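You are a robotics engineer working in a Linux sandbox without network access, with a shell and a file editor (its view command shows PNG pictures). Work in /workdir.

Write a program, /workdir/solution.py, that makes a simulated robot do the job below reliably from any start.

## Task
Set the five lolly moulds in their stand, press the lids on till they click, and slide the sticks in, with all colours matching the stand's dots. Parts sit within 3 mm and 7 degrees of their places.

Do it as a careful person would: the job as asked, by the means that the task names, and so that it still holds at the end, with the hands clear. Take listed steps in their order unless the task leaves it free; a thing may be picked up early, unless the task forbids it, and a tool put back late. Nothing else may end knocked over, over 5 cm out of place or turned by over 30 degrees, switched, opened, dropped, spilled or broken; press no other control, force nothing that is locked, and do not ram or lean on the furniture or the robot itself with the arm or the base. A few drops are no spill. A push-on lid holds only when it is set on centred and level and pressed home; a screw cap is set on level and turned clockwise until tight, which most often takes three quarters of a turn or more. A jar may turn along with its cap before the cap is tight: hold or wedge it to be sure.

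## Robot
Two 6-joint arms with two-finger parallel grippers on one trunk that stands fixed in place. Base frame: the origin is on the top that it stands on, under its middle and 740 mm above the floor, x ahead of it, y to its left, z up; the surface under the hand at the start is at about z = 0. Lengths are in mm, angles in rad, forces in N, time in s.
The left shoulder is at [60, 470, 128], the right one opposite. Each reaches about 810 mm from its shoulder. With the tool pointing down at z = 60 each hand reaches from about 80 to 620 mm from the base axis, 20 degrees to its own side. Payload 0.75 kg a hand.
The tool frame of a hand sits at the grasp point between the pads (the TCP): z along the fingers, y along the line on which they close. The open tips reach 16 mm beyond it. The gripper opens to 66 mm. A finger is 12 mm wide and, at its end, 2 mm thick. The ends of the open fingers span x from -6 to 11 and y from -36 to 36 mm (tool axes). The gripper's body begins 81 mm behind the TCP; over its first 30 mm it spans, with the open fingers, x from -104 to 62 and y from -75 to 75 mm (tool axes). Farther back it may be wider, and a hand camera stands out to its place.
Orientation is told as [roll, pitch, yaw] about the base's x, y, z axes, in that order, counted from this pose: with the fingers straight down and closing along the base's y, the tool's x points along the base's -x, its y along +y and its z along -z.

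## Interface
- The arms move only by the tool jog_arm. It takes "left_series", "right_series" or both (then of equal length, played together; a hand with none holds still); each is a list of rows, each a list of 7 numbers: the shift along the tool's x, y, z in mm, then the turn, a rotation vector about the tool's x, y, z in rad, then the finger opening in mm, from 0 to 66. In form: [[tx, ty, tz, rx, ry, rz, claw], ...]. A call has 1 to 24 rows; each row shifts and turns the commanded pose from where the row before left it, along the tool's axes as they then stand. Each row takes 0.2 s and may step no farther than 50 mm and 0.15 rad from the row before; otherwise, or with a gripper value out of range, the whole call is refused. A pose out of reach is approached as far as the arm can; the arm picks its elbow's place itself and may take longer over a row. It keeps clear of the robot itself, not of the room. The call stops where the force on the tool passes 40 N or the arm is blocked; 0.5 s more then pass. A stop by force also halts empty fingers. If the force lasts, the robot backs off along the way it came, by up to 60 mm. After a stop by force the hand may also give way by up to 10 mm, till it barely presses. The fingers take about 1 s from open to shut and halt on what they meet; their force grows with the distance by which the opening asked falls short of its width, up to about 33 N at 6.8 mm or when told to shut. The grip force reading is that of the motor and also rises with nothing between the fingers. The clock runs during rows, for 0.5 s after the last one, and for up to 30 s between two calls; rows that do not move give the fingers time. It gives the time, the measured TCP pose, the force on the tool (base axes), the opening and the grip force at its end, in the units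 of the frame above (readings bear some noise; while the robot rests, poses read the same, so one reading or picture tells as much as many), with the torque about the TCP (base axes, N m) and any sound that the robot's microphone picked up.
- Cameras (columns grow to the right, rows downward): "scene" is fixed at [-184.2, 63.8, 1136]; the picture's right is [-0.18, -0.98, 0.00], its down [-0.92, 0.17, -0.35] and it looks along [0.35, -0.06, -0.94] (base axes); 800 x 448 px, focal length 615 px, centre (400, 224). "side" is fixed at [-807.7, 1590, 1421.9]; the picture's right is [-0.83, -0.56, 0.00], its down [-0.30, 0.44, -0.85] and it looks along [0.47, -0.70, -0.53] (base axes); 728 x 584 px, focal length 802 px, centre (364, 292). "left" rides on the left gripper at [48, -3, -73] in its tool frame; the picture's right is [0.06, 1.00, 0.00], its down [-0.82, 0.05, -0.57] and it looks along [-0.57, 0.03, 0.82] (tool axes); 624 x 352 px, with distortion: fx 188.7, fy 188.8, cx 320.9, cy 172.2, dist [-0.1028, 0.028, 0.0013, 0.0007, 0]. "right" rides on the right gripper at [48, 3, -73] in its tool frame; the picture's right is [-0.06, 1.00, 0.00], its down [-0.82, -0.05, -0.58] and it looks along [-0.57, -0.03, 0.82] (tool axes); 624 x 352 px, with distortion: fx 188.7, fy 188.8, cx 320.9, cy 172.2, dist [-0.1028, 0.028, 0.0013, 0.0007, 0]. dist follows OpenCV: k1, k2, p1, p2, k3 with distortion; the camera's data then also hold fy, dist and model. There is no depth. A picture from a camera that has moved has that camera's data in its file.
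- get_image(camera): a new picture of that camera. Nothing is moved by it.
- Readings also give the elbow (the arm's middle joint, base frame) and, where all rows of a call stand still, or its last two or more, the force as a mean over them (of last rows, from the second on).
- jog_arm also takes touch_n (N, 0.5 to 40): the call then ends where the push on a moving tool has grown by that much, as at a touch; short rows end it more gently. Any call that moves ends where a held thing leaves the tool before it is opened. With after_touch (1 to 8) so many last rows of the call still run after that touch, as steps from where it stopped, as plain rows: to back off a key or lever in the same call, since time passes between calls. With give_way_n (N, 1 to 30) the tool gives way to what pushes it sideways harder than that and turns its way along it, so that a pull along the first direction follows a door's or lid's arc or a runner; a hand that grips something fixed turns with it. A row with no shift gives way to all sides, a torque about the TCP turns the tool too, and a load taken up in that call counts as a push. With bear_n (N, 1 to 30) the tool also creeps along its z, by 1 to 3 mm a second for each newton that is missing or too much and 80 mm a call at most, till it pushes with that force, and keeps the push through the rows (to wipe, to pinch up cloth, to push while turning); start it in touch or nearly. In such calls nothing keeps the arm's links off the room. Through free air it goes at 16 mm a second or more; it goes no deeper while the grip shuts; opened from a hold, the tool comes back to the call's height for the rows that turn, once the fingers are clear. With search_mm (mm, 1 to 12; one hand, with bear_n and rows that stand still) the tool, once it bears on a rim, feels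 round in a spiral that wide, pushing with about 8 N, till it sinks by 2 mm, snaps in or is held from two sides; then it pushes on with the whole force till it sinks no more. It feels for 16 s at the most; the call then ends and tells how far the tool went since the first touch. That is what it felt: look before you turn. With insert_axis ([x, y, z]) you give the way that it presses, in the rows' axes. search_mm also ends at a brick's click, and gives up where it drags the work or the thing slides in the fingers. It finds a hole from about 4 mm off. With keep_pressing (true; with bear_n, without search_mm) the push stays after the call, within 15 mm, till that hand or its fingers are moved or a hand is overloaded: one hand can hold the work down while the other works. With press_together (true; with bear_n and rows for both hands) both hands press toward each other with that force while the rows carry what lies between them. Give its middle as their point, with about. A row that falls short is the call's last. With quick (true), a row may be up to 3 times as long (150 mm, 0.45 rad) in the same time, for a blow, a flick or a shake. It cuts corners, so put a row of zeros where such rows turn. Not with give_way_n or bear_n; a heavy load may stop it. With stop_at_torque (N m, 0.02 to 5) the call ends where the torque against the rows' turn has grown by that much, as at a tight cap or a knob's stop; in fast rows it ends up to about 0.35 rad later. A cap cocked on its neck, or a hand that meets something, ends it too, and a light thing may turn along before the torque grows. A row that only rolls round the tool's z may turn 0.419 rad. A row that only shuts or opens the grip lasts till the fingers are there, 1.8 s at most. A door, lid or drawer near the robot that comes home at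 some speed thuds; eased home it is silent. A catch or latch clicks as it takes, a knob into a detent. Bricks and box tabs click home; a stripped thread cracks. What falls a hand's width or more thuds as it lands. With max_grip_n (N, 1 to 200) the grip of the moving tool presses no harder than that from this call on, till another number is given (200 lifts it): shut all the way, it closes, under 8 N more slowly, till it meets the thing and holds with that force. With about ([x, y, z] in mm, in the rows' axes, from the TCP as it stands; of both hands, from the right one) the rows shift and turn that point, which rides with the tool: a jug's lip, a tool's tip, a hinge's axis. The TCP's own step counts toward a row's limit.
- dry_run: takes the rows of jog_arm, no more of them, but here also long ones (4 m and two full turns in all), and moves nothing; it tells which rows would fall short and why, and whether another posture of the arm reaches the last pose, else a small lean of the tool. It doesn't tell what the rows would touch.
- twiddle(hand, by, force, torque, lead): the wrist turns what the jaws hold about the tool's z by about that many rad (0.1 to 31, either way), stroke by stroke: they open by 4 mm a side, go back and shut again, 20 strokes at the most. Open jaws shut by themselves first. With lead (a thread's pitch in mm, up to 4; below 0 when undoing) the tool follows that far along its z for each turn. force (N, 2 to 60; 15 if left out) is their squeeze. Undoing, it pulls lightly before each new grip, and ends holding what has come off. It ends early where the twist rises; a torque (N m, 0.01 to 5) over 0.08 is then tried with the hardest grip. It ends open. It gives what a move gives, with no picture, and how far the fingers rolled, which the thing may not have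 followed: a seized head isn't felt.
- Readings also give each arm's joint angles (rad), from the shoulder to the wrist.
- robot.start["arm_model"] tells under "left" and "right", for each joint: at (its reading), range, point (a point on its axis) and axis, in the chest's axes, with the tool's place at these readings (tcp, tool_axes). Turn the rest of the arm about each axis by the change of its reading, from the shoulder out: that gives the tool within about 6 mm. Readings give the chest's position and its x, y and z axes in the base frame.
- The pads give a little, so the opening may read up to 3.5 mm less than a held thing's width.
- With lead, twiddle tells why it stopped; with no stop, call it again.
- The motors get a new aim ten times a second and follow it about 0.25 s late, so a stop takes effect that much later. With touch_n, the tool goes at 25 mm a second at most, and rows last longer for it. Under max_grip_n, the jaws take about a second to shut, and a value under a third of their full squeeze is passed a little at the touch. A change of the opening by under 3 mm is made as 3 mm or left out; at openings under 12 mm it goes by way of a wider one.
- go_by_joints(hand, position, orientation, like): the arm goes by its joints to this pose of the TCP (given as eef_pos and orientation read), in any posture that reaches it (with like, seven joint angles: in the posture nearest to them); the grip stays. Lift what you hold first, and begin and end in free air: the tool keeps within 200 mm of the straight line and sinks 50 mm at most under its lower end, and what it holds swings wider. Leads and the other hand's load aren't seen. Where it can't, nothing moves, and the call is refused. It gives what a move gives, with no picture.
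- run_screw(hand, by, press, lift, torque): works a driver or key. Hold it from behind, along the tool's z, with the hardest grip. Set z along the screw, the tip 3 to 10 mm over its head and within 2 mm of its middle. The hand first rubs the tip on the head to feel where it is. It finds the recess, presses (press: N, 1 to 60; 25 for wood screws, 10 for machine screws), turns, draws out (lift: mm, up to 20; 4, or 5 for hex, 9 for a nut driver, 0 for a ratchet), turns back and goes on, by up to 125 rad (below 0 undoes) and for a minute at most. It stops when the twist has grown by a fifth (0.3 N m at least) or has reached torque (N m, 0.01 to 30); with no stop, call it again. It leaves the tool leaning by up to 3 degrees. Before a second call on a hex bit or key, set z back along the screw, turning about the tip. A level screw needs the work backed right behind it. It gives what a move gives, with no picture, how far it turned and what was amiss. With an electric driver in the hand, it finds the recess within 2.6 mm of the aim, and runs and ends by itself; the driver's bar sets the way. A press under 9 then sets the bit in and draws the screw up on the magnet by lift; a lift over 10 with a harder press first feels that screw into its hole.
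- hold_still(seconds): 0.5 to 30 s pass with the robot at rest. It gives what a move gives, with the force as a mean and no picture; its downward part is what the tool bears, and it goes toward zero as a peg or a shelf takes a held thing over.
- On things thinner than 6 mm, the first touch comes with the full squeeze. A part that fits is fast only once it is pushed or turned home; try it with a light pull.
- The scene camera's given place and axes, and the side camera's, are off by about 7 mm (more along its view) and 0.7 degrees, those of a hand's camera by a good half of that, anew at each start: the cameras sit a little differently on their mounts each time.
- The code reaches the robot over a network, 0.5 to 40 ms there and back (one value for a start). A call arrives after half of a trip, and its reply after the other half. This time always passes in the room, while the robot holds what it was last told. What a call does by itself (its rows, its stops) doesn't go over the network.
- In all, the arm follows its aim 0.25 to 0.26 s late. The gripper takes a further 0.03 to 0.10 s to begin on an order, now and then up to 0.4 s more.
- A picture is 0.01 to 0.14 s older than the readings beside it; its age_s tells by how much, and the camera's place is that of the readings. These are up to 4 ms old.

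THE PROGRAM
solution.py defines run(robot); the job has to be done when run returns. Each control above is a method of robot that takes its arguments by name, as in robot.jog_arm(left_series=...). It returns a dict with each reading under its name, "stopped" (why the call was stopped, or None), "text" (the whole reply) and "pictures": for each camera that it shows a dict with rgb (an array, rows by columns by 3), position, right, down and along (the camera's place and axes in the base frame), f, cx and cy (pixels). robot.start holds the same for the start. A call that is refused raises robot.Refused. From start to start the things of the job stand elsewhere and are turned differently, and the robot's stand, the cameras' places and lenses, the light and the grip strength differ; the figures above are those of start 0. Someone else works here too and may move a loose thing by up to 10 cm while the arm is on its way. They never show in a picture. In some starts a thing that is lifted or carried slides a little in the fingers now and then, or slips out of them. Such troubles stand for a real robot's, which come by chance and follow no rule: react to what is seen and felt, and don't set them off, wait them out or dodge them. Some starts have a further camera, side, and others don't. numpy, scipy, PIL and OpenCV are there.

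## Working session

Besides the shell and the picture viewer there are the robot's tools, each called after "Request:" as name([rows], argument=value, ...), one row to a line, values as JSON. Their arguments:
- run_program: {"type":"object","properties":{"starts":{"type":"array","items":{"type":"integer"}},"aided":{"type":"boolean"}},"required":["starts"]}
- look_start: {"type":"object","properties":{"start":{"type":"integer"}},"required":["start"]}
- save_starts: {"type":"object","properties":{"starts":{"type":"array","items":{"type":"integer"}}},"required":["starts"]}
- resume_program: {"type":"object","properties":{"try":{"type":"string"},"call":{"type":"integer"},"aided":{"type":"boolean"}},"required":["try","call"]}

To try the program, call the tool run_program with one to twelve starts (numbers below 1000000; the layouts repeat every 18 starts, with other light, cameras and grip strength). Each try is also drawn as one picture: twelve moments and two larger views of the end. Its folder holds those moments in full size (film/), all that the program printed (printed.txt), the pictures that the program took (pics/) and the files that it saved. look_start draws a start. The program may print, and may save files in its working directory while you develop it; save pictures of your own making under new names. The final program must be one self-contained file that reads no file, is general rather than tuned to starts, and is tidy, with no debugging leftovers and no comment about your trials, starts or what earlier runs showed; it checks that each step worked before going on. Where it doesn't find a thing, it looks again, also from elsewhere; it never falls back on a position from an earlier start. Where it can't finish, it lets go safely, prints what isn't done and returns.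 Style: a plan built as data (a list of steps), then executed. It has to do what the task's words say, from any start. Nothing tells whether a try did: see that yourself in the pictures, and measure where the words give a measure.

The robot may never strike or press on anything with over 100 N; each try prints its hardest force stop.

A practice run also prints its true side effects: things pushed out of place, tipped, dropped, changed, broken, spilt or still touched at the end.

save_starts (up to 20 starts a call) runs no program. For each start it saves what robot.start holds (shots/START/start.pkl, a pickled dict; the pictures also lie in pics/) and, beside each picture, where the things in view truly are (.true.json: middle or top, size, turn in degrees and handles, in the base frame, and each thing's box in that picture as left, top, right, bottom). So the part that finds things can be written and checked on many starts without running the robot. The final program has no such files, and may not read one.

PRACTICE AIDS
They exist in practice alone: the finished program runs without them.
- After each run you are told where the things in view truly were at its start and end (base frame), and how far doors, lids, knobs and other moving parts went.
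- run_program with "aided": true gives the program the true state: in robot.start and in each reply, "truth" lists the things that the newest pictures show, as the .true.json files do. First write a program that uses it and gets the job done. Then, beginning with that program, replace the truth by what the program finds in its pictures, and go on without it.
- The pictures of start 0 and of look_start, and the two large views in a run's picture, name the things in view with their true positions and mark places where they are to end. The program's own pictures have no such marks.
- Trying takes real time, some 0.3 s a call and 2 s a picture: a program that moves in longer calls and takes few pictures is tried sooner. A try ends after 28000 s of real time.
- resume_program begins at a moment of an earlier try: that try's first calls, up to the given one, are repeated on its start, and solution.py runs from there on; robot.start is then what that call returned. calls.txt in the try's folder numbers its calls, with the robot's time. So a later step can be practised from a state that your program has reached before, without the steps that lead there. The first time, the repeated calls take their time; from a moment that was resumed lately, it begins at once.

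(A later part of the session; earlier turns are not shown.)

View /workdir/v/a.png

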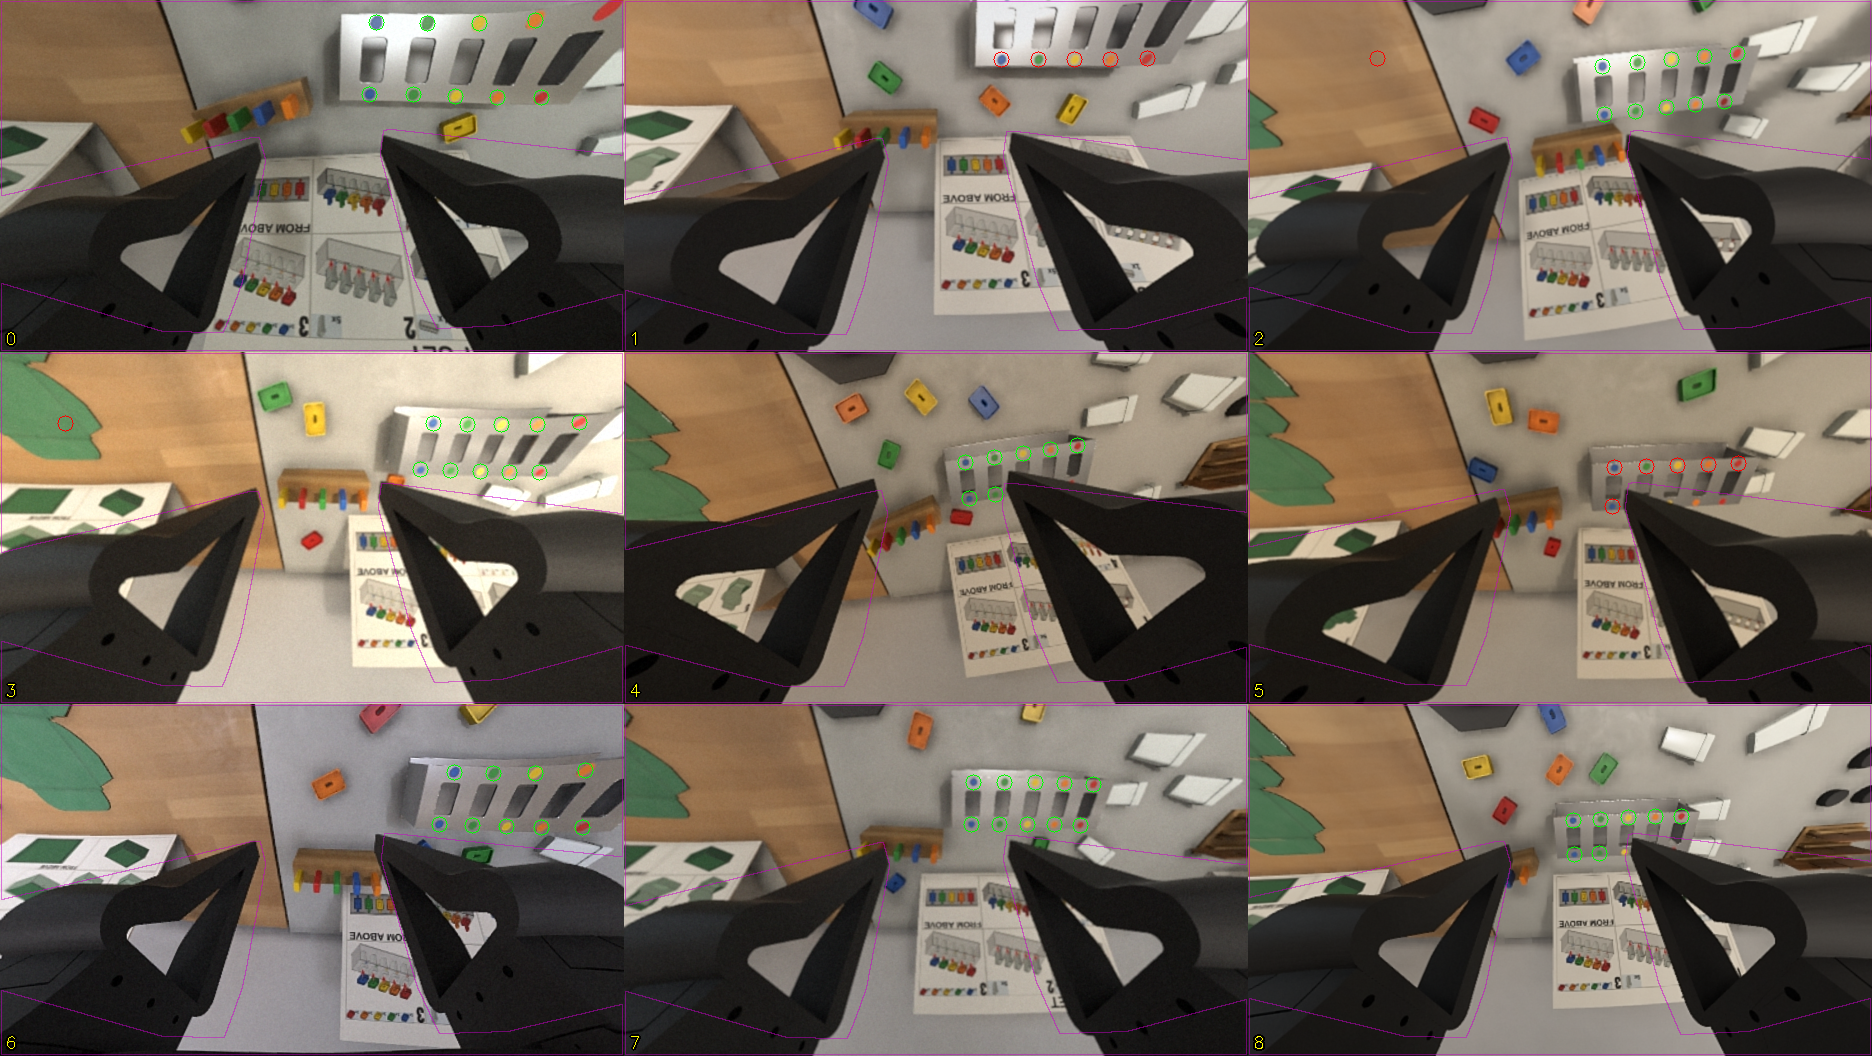

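```bash
cd /workdir && ls -la . src dev runs && wc -l src/*.py && cat src/a_geometry.py src/b_arm.py
```

```text
.:
total 40
drwxr-xr-x  9 agent agent 4096 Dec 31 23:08 .
drwxr-xr-x 22 root  root  4096 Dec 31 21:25 ..
drwxr-xr-x  3 agent agent 4096 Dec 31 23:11 dev
drwxr-xr-x  2 agent agent 4096 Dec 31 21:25 pics
drwxr-xr-x  6 agent agent 4096 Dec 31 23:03 runs
drwxr-xr-x 20 agent agent 4096 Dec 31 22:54 shots
-rw-r--r--  1 agent agent 1527 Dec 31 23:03 solution.py
drwxr-xr-x  2 agent agent 4096 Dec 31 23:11 src
drwxr-xr-x  3 agent agent 4096 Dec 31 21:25 start0
drwxr-xr-x  2 agent agent 4096 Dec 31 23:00 v

dev:
total 27196
drwxr-xr-x 3 agent agent     4096 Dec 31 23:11 .
drwxr-xr-x 9 agent agent     4096 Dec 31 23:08 ..
drwxr-xr-x 2 agent agent     4096 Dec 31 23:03 __pycache__
-rw-r--r-- 1 agent agent    10618 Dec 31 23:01 ba0.pkl
-rw-r--r-- 1 agent agent     1855 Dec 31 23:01 ba0.py
-rw-r--r-- 1 agent agent     2074 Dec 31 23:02 ba1.py
-rw-r--r-- 1 agent agent      420 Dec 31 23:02 ba2.py
-rw-r--r-- 1 agent agent     1821 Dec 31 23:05 cal0.py
-rw-r--r-- 1 agent agent     1275 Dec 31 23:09 card.py
-rw-r--r-- 1 agent agent     1313 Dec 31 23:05 carve.py
-rw-r--r-- 1 agent agent     1467 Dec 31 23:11 core.py
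-rw-r--r-- 1 agent agent 27756644 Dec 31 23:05 d5.pkl
-rw-r--r-- 1 agent agent     2647 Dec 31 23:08 dims.py
-rw-r--r-- 1 agent agent     2217 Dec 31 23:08 dims1.py
-rw-r--r-- 1 agent agent      732 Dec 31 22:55 lay.py
-rw-r--r-- 1 agent agent      413 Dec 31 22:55 mont.py
-rw-r--r-- 1 agent agent     4245 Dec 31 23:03 rb.py
-rw-r--r-- 1 agent agent      581 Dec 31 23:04 show.py
-rw-r--r-- 1 agent agent      726 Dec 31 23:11 t1.py
-rw-r--r-- 1 agent agent     1412 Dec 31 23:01 vis0.py

runs:
total 24
drwxr-xr-x 6 agent agent 4096 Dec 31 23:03 .
drwxr-xr-x 9 agent agent 4096 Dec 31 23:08 ..
drwxr-xr-x 3 agent agent 4096 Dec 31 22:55 002_start2
drwxr-xr-x 4 agent agent 4096 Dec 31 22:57 003_start2
drwxr-xr-x 4 agent agent 4096 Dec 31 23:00 004_start2
drwxr-xr-x 4 agent agent 4096 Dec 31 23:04 005_start2

src:
total 52
drwxr-xr-x 2 agent agent 4096 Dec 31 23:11 .
drwxr-xr-x 9 agent agent 4096 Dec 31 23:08 ..
-rw-r--r-- 1 agent agent 2420 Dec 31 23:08 a_geometry.py
-rw-r--r-- 1 agent agent 9467 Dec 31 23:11 b_arm.py
-rw-r--r-- 1 agent agent 5820 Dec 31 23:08 c_shapes.py
-rw-r--r-- 1 agent agent 9222 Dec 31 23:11 d_vision.py
-rw-r--r-- 1 agent agent 5171 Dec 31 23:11 e_stand.py
  100 src/a_geometry.py
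  201 src/b_arm.py
  114 src/c_shapes.py
  168 src/d_vision.py
   96 src/e_stand.py
  679 total
"""Lolly set: seat five moulds in their stand, press the lids on, slide the sticks in.

Each arm first learns its joint offsets and its camera's mount from the stand's dots. The left hand
lifts each lying mould and passes it to the right hand, which does all the fitting. Parts are located
by fitting their outlines to the hand cameras' pictures: on the table, in the fingers and in place.
Lengths are in mm and angles in rad; a pose is a 4 x 4 matrix.
"""
from collections import namedtuple
from dataclasses import dataclass, field

import cv2
import numpy as np
from scipy.optimize import least_squares, linear_sum_assignment
from scipy.spatial.transform import Rotation


class Trouble(Exception):
    """A step did not work out."""


# ---------------------------------------------------------------- poses

def rx(a):
    c, s = np.cos(a), np.sin(a)
    return np.array([[1, 0, 0], [0, c, -s], [0, s, c]])


def ry(a):
    c, s = np.cos(a), np.sin(a)
    return np.array([[c, 0, s], [0, 1, 0], [-s, 0, c]])


def rz(a):
    c, s = np.cos(a), np.sin(a)
    return np.array([[c, -s, 0], [s, c, 0], [0, 0, 1]])


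def pose(place=(0, 0, 0), turn=np.eye(3)):
    T = np.eye(4)
    T[:3, :3], T[:3, 3] = turn, place
    return T


def shift(x=0.0, y=0.0, z=0.0):
    return pose((x, y, z))


def turned(turn):
    return pose((0, 0, 0), turn)


def inv(T):
    return pose(-T[:3, :3].T @ T[:3, 3], T[:3, :3].T)


def apply(T, points):
    return np.asarray(points, float) @ T[:3, :3].T + T[:3, 3]


def to_vector(T):
    return np.r_[T[:3, 3], Rotation.from_matrix(T[:3, :3]).as_rotvec()]


def from_vector(v):
    return pose(v[:3], Rotation.from_rotvec(v[3:6]).as_matrix())


def norm(v):
    return np.linalg.norm(v, axis=-1)


def unit(v):
    return v / np.maximum(norm(v), 1e-9)[..., None]


def apart(A, B):
    """Distance and angle between two poses."""
    v = to_vector(inv(A) @ B)
    return norm(v[:3]), norm(v[3:])


def blend(A, B, share):
    return A @ from_vector(to_vector(inv(A) @ B) * share)


def heading(v):
    return np.arctan2(v[1], v[0])


DOWN = np.diag([-1.0, 1.0, -1.0])
HALF_TURN = turned(rz(np.pi))


def hand_down(x, y, z, yaw=0.0, pitch=0.0, roll=0.0):
    return pose((x, y, z), rz(yaw) @ ry(pitch) @ rx(roll) @ DOWN)


def nearer_twin(T, like):
    """Of a part's two poses that look the same, the one nearer to `like`."""
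    return T if T[:3, 0] @ like[:3, 0] >= 0 else T @ HALF_TURN


# ---------------------------------------------------------------- the arms

MIRROR = {"right": 1, "left": -1}
SHOULDER = np.array([60.0, -470.0, 128.0])
UPPER_ARM, FOREARM, HAND = np.array([60.0, 0.0, 300.0]), 300.0, 199.7
LOWEST = np.array([-3.05, -1.81, 0.04, -3.05, -1.83, -3.05])
HIGHEST = np.array([3.05, 1.22, 3.10, 3.05, 2.19, 3.05])
FRICTION = np.array([0.006, 0.011, 0.0095, 0.004, 0.003, 0.006])   # by how much a moving joint trails its aim
SAG = np.array([0.0, 0.016, 0.009, 0.0, -0.001, 0.0])              # by how much it hangs below its aim
OPEN = 66.0


def shoulder(side):
    return SHOULDER * [1, MIRROR[side], 1]


def forward(side, q):
    s = MIRROR[side]
    R = rz(s * q[0]) @ ry(q[1])
    place = shoulder(side) + R @ UPPER_ARM
    R = R @ ry(q[2])
    place = place + FOREARM * R[:, 2]
    R = R @ rz(s * q[3]) @ ry(q[4]) @ rz(s * q[5])
    return pose(place + HAND * R[:, 2], R)


def inverse(side, T):
    """Joint angles for a tool pose, elbow up and wrist bent down; None where it is out of reach."""
    s = MIRROR[side]
    wrist = T[:3, 3] - HAND * T[:3, 2] - shoulder(side)
    out, upper, crook = np.hypot(*wrist[:2]), norm(UPPER_ARM), np.arctan2(UPPER_ARM[0], UPPER_ARM[2])
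    cosine = (wrist @ wrist - upper ** 2 - FOREARM ** 2) / (2 * upper * FOREARM)
    if abs(cosine) > 1:
        return None
    bend = np.arccos(cosine)
    lift = np.arctan2(out, wrist[2]) - np.arctan2(FOREARM * np.sin(bend), upper + FOREARM * cosine) - crook
    W = (rz(heading(wrist)) @ ry(lift + bend + crook)).T @ T[:3, :3]
    return np.array([s * heading(wrist), lift, bend + crook, s * np.arctan2(W[1, 2], W[0, 2]),
                     np.arccos(np.clip(W[2, 2], -1, 1)), s * np.arctan2(W[2, 1], -W[2, 0])])


def jacobian(side, q, point=(0, 0, 0)):
    """How a point of the tool moves and turns (base axes) with each joint."""
    T = forward(side, q)
    columns = []
    for step in np.eye(6) * 1e-5:
        N = forward(side, q + step)
        spin = N[:3, :3] @ T[:3, :3].T
        columns.append(np.r_[apply(N, point) - apply(T, point), spin[2, 1], spin[0, 2], spin[1, 0]] / 1e-5)
    return np.array(columns).T


def read_tool(reply, side):
    roll, pitch, yaw = reply[side + "_orientation"]
    return hand_down(*reply[side + "_eef_pos"], yaw, pitch, roll)


def read_camera(picture):
    axes = np.c_[picture["right"], picture["down"], picture["along"]]
    return pose(picture["position"], Rotation.from_matrix(axes).as_matrix())


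class Arm:
    """One arm. It is told true poses, and makes up for its joints' offsets, sag and friction."""

    def __init__(self, robot, side):
        self.robot, self.side = robot, side
        self.offsets = np.zeros(6)                  # true joint angles less the read ones
        self.given_mount = inv(read_tool(robot.start, side)) @ read_camera(robot.start["pictures"][side])
        self.mount = self.given_mount               # the camera's true pose on the tool
        self.read_bias = np.zeros(6)                # joint angles by the pictures' data less those by the readings
        self.trim, self.way = -SAG, np.zeros(6)     # mean aim less reading; which way each joint last went
        self.opening, self.heard, self.read = OPEN, [], None
        self.white = np.ones(3)
        self.note(robot.start)
        self.aim = self.read + self.trim

    @property
    def joints(self):
        return self.read + self.offsets

    @property
    def tool(self):
        return forward(self.side, self.joints)

    def note(self, reply):
        read = inverse(self.side, read_tool(reply, self.side))
        if read is None or reply[self.side + "_joint angles"][3] < 0.45:
            read = np.delete(reply[self.side + "_joint angles"], 2)
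        self.read = read + self.read_bias
        self.width, self.grip_force = reply[self.side + "_width"], reply[self.side + "_grip_force"]
        self.heard += [line for line in reply["text"].splitlines() if line.startswith("sound")]
        self.reply = reply

    def solve(self, T, margin=0.05):
        """True joint angles for a tool pose, or None if they are not well within the arm's range."""
        q = inverse(self.side, T)
        if q is None or q[2] < 0.4 or q[4] < 0.25:
            return None
        read = q - self.offsets
        return q if np.all(read > LOWEST + margin) and np.all(read < HIGHEST - margin) else None

    def reset_aim(self):
        """Aim at where the arm is, by a call that takes its aim whole instead of as a step."""
        self.aim, self.way = np.clip(self.read + self.trim, LOWEST, HIGHEST), np.zeros(6)
        self.aim[2] = max(self.aim[2], 0.35)
        T = forward(self.side, self.aim)
        self.note(self.robot.go_by_joints(
            hand=self.side, position=T[:3, 3].tolist(), like=np.insert(self.aim, 2, 0.0).tolist(),
            orientation=Rotation.from_matrix(T[:3, :3] @ DOWN).as_euler("xyz").tolist()))

    def send(self, aims, rest=0, **options):
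        """Go through these aims, in rows that the robot accepts. Tells why it was stopped, if it was."""
        rows, last = [], self.aim
        for aim in aims:
            distance, angle = apart(forward(self.side, last), forward(self.side, aim))
            parts = int(max(distance / 44, angle / 0.13)) + 1
            poses = [forward(self.side, last + (aim - last) * k / parts) for k in range(parts + 1)]
            rows += [to_vector(inv(A) @ B).tolist() + [self.opening] for A, B in zip(poses, poses[1:])]
            last = aim
        rows += [[0.0] * 6 + [self.opening]] * rest
        self.aim = last
        for first in range(0, len(rows), 24):
            self.note(self.robot.jog_arm(**{self.side + "_series": rows[first:first + 24]}, **options))
            if self.reply["stopped"]:
                return self.reply["stopped"]
        return None

    def aims_along(self, path):
        aims, last = [], self.joints
        for q in path:
            self.way = np.where(np.abs(q - last) > 0.0012, np.sign(q - last), self.way)
            last = np.where(np.abs(q - last) > 0.0012, q, last)
            aims.append(q - self.offsets + self.trim + FRICTION * self.way)
        return aims

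    def follow(self, path, rest=0, free=True):
        """Go through these true joint angles. In free air, what is left between aim and reading is learnt."""
        before = self.read
        stopped = self.send(self.aims_along(path), rest)
        if stopped:
            self.reset_aim()
            raise Trouble(f"the {self.side} arm was stopped: {stopped}")
        if free:
            lead = self.aim - self.read
            moved = np.abs(self.read - before) > 0.002
            self.trim = np.where(moved, 0.3 * self.trim + 0.7 * (lead - FRICTION * self.way), self.trim)
            self.trim = np.clip(self.trim, lead - FRICTION, lead + FRICTION)

    def line_to(self, T, pace=30.0):
        distance, angle = apart(self.tool, T)
        count = int(max(distance / pace, angle * 350 / pace)) + 1
        path = [inverse(self.side, blend(self.tool, T, k / count)) for k in range(1, count + 1)]
        if any(q is None for q in path) or np.abs(np.diff([self.joints] + path, axis=0)).max() > 1:
            raise Trouble(f"the {self.side} arm cannot go straight there")
        return path

    def move(self, T, pace=30.0, rest=0, free=True):
        self.follow(self.line_to(T, pace), rest, free)

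    def settle(self, T, within=1.0, point=(0, 0, 0), tries=6):
        """Bring a point of the tool to its place. The light wrist joints take up what the heavy ones stick short of."""
        for _ in range(tries):
            miss = np.r_[apply(T, point) - apply(self.tool, point),
                         Rotation.from_matrix(T[:3, :3] @ self.tool[:3, :3].T).as_rotvec()]
            if norm(miss[:3] * [1, 1, 0.4]) < within and norm(miss[3:]) < 0.008 + 0.008 * within:
                return
            J = jacobian(self.side, self.joints, point)
            step = np.linalg.lstsq(J, miss, rcond=None)[0]
            loose = np.abs(step) > [0.003, 0.004, 0.004, 0, 0, 0]
            weights = np.array([1, 1, 0.3, 40, 40, 40])
            step = np.zeros(6)
            step[loose] = np.linalg.lstsq(J[:, loose] * weights[:, None], miss * weights, rcond=None)[0]
            self.nudge(step)

    def nudge(self, step):
        """Move the joints by small steps, each from the edge of its friction."""
        go = np.abs(step) > 0.0008
        self.way = np.where(go, np.sign(step), self.way)
        before = self.read
        stopped = self.send([np.where(go, self.read + step + self.trim + FRICTION * self.way, self.aim)])
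        if stopped:
            self.reset_aim()
            raise Trouble(f"the {self.side} arm was stopped: {stopped}")
        lead = self.aim - self.read
        self.trim = np.where(np.abs(self.read - before) > 0.001, 0.3 * self.trim + 0.7 * (lead - FRICTION * self.way), self.trim)
        self.trim = np.clip(self.trim, lead - FRICTION, lead + FRICTION)

    def grip(self, opening, **options):
        self.opening = float(opening)
        self.send([], rest=1, **options)

    def look(self):
        picture = self.robot.get_image(camera=self.side)["pictures"][self.side]
        read = inverse(self.side, read_camera(picture) @ inv(self.given_mount))
        if read is not None and np.abs(read - self.read).max() < 0.02:
            self.read_bias = self.read_bias + 0.6 * (read - self.read)
            self.read = read
        return View(picture, self)
```

```bash
cd /workdir && cat src/c_shapes.py src/d_vision.py
```

```text
# ---------------------------------------------------------------- shapes
# A part's x runs along its width, its y along its thickness and its z up, as it stands in the stand.

Ring = namedtuple("Ring", "half_x half_y radius z")
Edges = namedtuple("Edges", "points tangents outward outer")


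def ring_points(ring, counts):
    """Points round a rounded rectangle, counter-clockwise, with their outward normals."""
    n_x, n_y, n_corner = counts
    core = np.array([ring.half_x, ring.half_y]) - ring.radius
    bend = (np.arange(n_corner) + 0.5) / n_corner * np.pi / 2
    along_x, along_y = (np.arange(n_x) + 0.5) / n_x, (np.arange(n_y) + 0.5) / n_y
    angle = np.r_[np.zeros(n_y), bend, np.full(n_x, np.pi / 2), bend + np.pi / 2]
    x = np.r_[np.ones(n_y + n_corner), 1 - 2 * along_x, -np.ones(n_corner)]
    y = np.r_[2 * along_y - 1, np.ones(n_x + 2 * n_corner)]
    normals = np.c_[np.cos(angle), np.sin(angle), 0 * angle]
    half = np.c_[x * core[0], y * core[1], 0 * x] + ring.radius * normals
    return np.r_[half, -half] + [0, 0, ring.z], np.r_[normals, -normals]


def ring_counts(ring, step):
    return (int(round(2 * (ring.half_x - ring.radius) / step)), int(round(2 * (ring.half_y - ring.radius) / step)),
            max(2, int(round(1.6 * ring.radius / step))))


def round_about(normals):
    return np.c_[-normals[:, 1], normals[:, 0], 0 * normals[:, 0]]


class Loft:
    """The convex solid between two rings."""

    def __init__(self, low, high, step=2.0):
        self.low, self.high, self.step = Ring(*low), Ring(*high), step
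        counts = ring_counts(self.high, step)
        self.bottom, self.normals = ring_points(self.low, counts)
        self.top, _ = ring_points(self.high, counts)
        self.tangents = round_about(self.normals)
        self.sides = unit(np.cross(self.tangents, self.top - self.bottom))

    def depth(self, points):
        """How deep points lie inside; below 0 outside."""
        low, high = np.array(self.low), np.array(self.high)
        share = np.clip((points[..., 2:] - low[3]) / (high[3] - low[3]), 0, 1)
        ring = low[:3] + share * (high - low)[:3]
        over = np.abs(points[..., :2]) - ring[..., :2] + ring[..., 2:]
        across = ring[..., 2] - norm(np.maximum(over, 0)) - np.minimum(over.max(-1), 0)
        return np.minimum(across, np.minimum(points[..., 2] - low[3], high[3] - points[..., 2]))

    def edges(self, eye):
        facing = np.einsum("ij,ij->i", unit(eye - self.top), self.sides)
        found = []
        for points, up in ((self.bottom, -1), (self.top, 1)):
            cap = up * (eye[2] - points[0, 2]) > 0
            seen = (facing > 0) | cap
            outward = self.sides + [0, 0, up]
            found.append(Edges(points[seen], self.tangents[seen], outward[seen], ((facing > 0) != cap)[seen]))
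        count = max(2, int((self.high.z - self.low.z) / self.step))
        share = ((np.arange(count) + 0.5) / count)[:, None]
        for i in np.nonzero((facing > 0) != (np.roll(facing, -1) > 0))[0]:
            j = (i + 1) % len(facing)
            mix = facing[i] / (facing[i] - facing[j])
            a, b, side = (v[i] + mix * (v[j] - v[i]) for v in (self.bottom, self.top, self.sides))
            found.append(Edges(a + share * (b - a), np.tile(unit(b - a), (count, 1)), np.tile(side, (count, 1)),
                               np.ones(count, bool)))
        return found


class Mark:
    """A ring on a face that looks up: a dot, or the brim of a hollow. `within` is a brim that it is seen through."""

    def __init__(self, ring, at=(0, 0), step=2.0, within=None):
        self.ring, self.within = Ring(*ring), within and Loft(within[:3] + (within[3] - 1,), within[:3] + (within[3] + 1,))
        points, self.normals = ring_points(self.ring, ring_counts(self.ring, step))
        self.points = points + [*at, 0]

    def edges(self, eye):
        seen = np.full(len(self.points), eye[2] > self.ring.z + 1)
        if self.within and seen.any():
            share = (self.within.low.z + 1 - self.ring.z) / (eye[2] - self.ring.z)
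            seen = self.within.depth(self.points + share * (eye - self.points)) > 0.5
        return [Edges(self.points[seen], round_about(self.normals[seen]), self.normals[seen], np.zeros(seen.sum(), bool))]


class Shape:
    def __init__(self, solids, marks=()):
        self.solids, self.marks = list(solids), list(marks)

    def hides(self, points, eye, skip=None, margin=-0.2):
        """Which points lie behind this shape as seen from the eye."""
        hidden = np.zeros(len(points), bool)
        for solid in self.solids:
            if solid is not skip and len(points):
                sight = eye - points
                rise = np.where(np.abs(sight[:, 2]) < 1e-6, 1e-6, sight[:, 2])
                ends = np.clip((np.array([[solid.low.z], [solid.high.z]]) - points[:, 2]) / rise, 0, 1)
                middle = -np.einsum("ij,ij->i", points[:, :2], sight[:, :2]) / (norm(sight[:, :2]) ** 2 + 1e-9)
                span = np.hypot(solid.high.half_x, solid.high.half_y) / (norm(sight[:, :2]) + 1e-9)
                first = np.clip(middle - span, ends.min(0), ends.max(0))
                last = np.clip(middle + span, ends.min(0), ends.max(0))
                share = first[:, None] + np.linspace(0.03, 0.97, 12) * (last - first)[:, None]
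                hidden |= solid.depth(points[:, None] + share[..., None] * sight[:, None]).max(1) > -margin
        return hidden

    def edges(self, eye):
        found = []
        for piece in self.solids + self.marks:
            mine = Edges(*map(np.concatenate, zip(*piece.edges(eye))))
            seen = ~self.hides(mine.points, eye, skip=piece) if piece in self.solids else slice(None)
            found.append([column[seen] for column in mine])
        return Edges(*map(np.concatenate, zip(*found)))


# ---------------------------------------------------------------- pictures

HUES = {"red": 0.0, "orange": 25.0, "yellow": 47.0, "green": 122.0, "blue": 220.0}
HUE_LIMITS = (-40.0, 11.0, 36.0, 75.0, 170.0, 260.0)
FINGER = np.array([(x, y, z) for z, xs, ys in ((16, (-5, 8), (0, 2.5)), (-38, (-30, 24), (3, 24)), (-55, (-32, 29), (5, 27)))
                   for x in xs for y in ys], float)    # corners of a finger, from its tip's inner face


def name_hue(hue):
    index = np.searchsorted(HUE_LIMITS, (hue + 60) % 360 - 60) - 1
    return list(HUES)[index] if 0 <= index < len(HUES) else None


def white_balance(pictures):
    """Gains that make the commonest near-grey tone of these pictures grey."""
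    pixels = np.concatenate([p[:130:4, ::4].reshape(-1, 3) for p in pictures]).astype(float)
    pixels = np.log(pixels[(pixels.min(1) > 45) & (pixels.max(1) < 250)])
    tints, cast = pixels - pixels.mean(1, keepdims=True), np.zeros(3)
    for reach in (0.25, 0.15, 0.08, 0.05):
        near = norm(tints - cast) < reach
        cast = np.median(tints[near], axis=0) if near.any() else cast
    return np.exp(-cast)


class View:
    """A hand camera's picture, with where the camera truly was."""

    def __init__(self, picture, arm):
        self.raw, self.read, self.side, self.width = picture["rgb"], arm.read, arm.side, arm.width
        self.focal = np.array([picture["f"], picture.get("fy", picture["f"])])
        self.centre = np.array([picture["cx"], picture["cy"]]) - 0.5
        self.lens = np.array(picture.get("dist", np.zeros(5)), float)
        self.size = np.array(self.raw.shape[1::-1])
        self.update(arm)

    def update(self, arm):
        """Take over the arm's newest calibration."""
        self.tool = forward(self.side, self.read + arm.offsets)
        self.camera = self.tool @ arm.mount
        self.eye = self.camera[:3, 3]
        self.rgb = cv2.GaussianBlur(self.raw.astype(np.float32) * arm.white.astype(np.float32), (0, 0), 0.6)
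        self.hue, _, self.value = cv2.split(cv2.cvtColor(self.rgb, cv2.COLOR_RGB2HSV))
        self.strength = (self.value - self.rgb.min(2)) / (self.value + 15)
        self.clear = np.ones(self.raw.shape[:2], np.uint8)
        for s in (1, -1):
            corners = (FINGER + [0, self.width / 2, 0]) * [1, s, 1]
            share = np.linspace(0, 1, 9)[:, None, None]
            lines = (corners[:-4] + share * (corners[4:] - corners[:-4])).reshape(-1, 3)
            pixels = self.lens_map(apply(inv(arm.mount), lines), limit=2.6)
            cv2.fillConvexPoly(self.clear, cv2.convexHull(pixels.astype(np.int32)), 0)
        self.clear = cv2.erode(self.clear, np.ones((5, 5), np.uint8), borderValue=0)

    def lens_map(self, points, limit=3.0):
        xy = points[..., :2] / np.maximum(points[..., 2:], 1e-3)
        xy = xy * np.minimum(1, limit / np.maximum(norm(xy), 1e-9))[..., None]
        x, y = xy[..., 0], xy[..., 1]
        k1, k2, p1, p2, k3 = self.lens
        r2 = x * x + y * y
        gain = 1 + r2 * (k1 + r2 * (k2 + r2 * k3))
        bent = np.stack([x * gain + 2 * p1 * x * y + p2 * (r2 + 2 * x * x), y * gain + p1 * (r2 + 2 * y * y) + 2 * p2 * x * y], -1)
        return bent * self.focal + self.centre

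    def project(self, points):
        return self.lens_map(apply(inv(self.camera), points))

    def rays(self, pixels):
        K = np.array([[self.focal[0], 0, self.centre[0]], [0, self.focal[1], self.centre[1]], [0, 0, 1]])
        xy = cv2.undistortPointsIter(np.asarray(pixels, float).reshape(-1, 1, 2), K, self.lens, None, None, (3, 40, 1e-7))
        return unit(np.c_[xy[:, 0], np.ones(len(xy))]) @ self.camera[:3, :3].T

    def at_height(self, pixels, z):
        rays = self.rays(pixels)
        return self.eye + rays * ((z - self.eye[2]) / np.minimum(rays[:, 2], -0.05))[:, None]

    def sample(self, image, pixels, how=cv2.INTER_LINEAR):
        flat = np.asarray(pixels, np.float32).reshape(-1, 2)
        padded = np.resize(flat, (-(-len(flat) // 1024) or 1, 1024, 2))
        values = cv2.remap(image, padded, None, how)
        return values.reshape(-1, *image.shape[2:])[:len(flat)].reshape(np.shape(pixels)[:-1] + image.shape[2:])

    def shows(self, pixels):
        return self.sample(self.clear, pixels, cv2.INTER_NEAREST) > 0

    def tint(self, colour):
        """How much each pixel is of this colour, from 0 to 1."""
        index = list(HUES).index(colour)
        hue = (self.hue + 60) % 360 - 60
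        inside = np.minimum(hue - HUE_LIMITS[index], HUE_LIMITS[index + 1] - hue)
        return (np.clip(0.7 + inside / 8, 0, 1) * np.clip((self.strength - 0.15) / 0.2, 0, 1)).astype(np.float32)

    def outline(self, shape, T, behind=()):
        """The shape's edges that show, with their pixels and their outward normals in the picture."""
        edges = shape.edges(apply(inv(T), self.eye))
        points = apply(T, edges.points)
        pixels = self.project(points)
        seen = self.shows(pixels)
        for other, place in behind:
            seen[seen] = ~other.hides(apply(inv(place), points[seen]), apply(inv(place), self.eye), margin=1.2)
        edges, points, pixels = Edges(*(column[seen] for column in edges)), points[seen], pixels[seen]
        along, out = (self.project(points + 0.1 * v @ T[:3, :3].T) - pixels for v in (edges.tangents, edges.outward))
        normals = unit(along[:, ::-1] * [1, -1])
        normals *= np.where(np.sum(normals * out, 1) < 0, -1, 1)[:, None]
        return edges, pixels, normals, np.minimum(norm(along) * 10, 1)

    def find_edges(self, pixels, normals, reach, outer, tint):
        """How far along each normal the likeliest edge lies, and how plain it is."""
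        steps = np.arange(-np.ceil(reach) - 2, np.ceil(reach) + 2.1, 0.5)
        lines = pixels[:, None] + steps[None, :, None] * normals[:, None]
        profile = self.sample(self.rgb, lines, cv2.INTER_CUBIC)
        change = profile[:, 2:] - profile[:, :-2]
        grey = change.mean(2, keepdims=True)
        slope = norm(grey + 1.8 * (change - grey))
        contrast = slope / (profile[:, 1:-1].mean(2) + 40)
        before, here, after = slope[:, 2:-4], slope[:, 3:-3], slope[:, 4:-2]
        plain = np.clip((contrast[:, 3:-3] - 0.015) / 0.07, 0, 1) * ((here >= before) & (here > after))
        plain *= self.shows(lines[:, 4:-4])
        if tint is not None:
            share = self.sample(tint, lines)
            drop = np.clip(1.5 * (share[:, :-8] - share[:, 8:]), 0.15, 1)
            plain *= np.where(outer[:, None], drop, np.clip(share[:, :-8] + share[:, 8:], 0.15, 1))
        score = plain * (1 + np.minimum(contrast[:, 3:-3], 0.5)) * np.exp(-(steps[4:-4] / reach) ** 2)
        best = (np.arange(len(pixels)), score.argmax(1))
        curve = np.minimum(before[best] - 2 * here[best] + after[best], -1e-6)
        return steps[4:-4][best[1]] + np.clip(0.25 * (before[best] - after[best]) / curve, -0.3, 0.3), plain[best]


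Fit = namedtuple("Fit", "pose match count spread")


def fit(shape, guess, views, leeway, reaches=(5, 3, 2, 1.5), colour=None, behind=(), frame=None, start=None):
    """Fit a shape's edges to pictures.

    `leeway` is how far the pose may be from `guess`, along and about the axes of `frame` (its own if not given).
    The result tells the share of the edges that were found, their number, and the pose's covariance.
    """
    frame = guess if frame is None else frame
    leeway = np.maximum(leeway, 1e-5)
    tints = [colour and view.tint(colour) for view in views]
    change = np.zeros(6) if start is None else to_vector(inv(frame) @ start @ inv(guess) @ frame)
    placed = lambda c: frame @ from_vector(c) @ inv(frame) @ guess
    match, count, normal = 0.0, 0, np.eye(6)
    for reach in reaches:
        T, slopes, gaps, plains, weights = placed(change), [], [], [], []
        for view, tint in zip(views, tints):
            edges, pixels, normals, weight = view.outline(shape, T, behind)
            if len(pixels):
                gap, plain = view.find_edges(pixels, normals, reach, edges.outer, tint)
                moved = [view.project(apply(placed(change + step), edges.points)) for step in np.diag(leeway) * 0.01]
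                slopes.append(np.stack([np.sum((m - pixels) * normals, 1) for m in moved], 1) * 100)
                gaps.append(gap), plains.append(plain), weights.append(weight)
        if not slopes:
            return Fit(T, 0.0, 0, np.diag(leeway ** 2))
        slopes, gaps, plains, weights = map(np.concatenate, (slopes, gaps, plains, weights))
        step = np.zeros(6)
        for scale in reach * np.array([1, 0.7, 0.5, 0.4, 0.35, 0.35]):
            trust = weights * plains / (1 + ((gaps - slopes @ step) / scale) ** 2) ** 2
            normal = slopes.T @ (slopes * trust[:, None]) + np.eye(6)
            step = np.linalg.solve(normal, slopes.T @ (trust * gaps) - change / leeway)
        change = change + step * leeway
        count = weights.sum()
        match = np.sum(weights * np.minimum(2 * plains, 1) * (np.abs(gaps - slopes @ step) < 1.0)) / count
    return Fit(placed(change), match, count, np.linalg.inv(normal) * np.outer(leeway, leeway))


def leeway(across, up=0.0, turn=0.0, lean=0.0):
    return np.array([across, across, up, lean, lean, turn])
```

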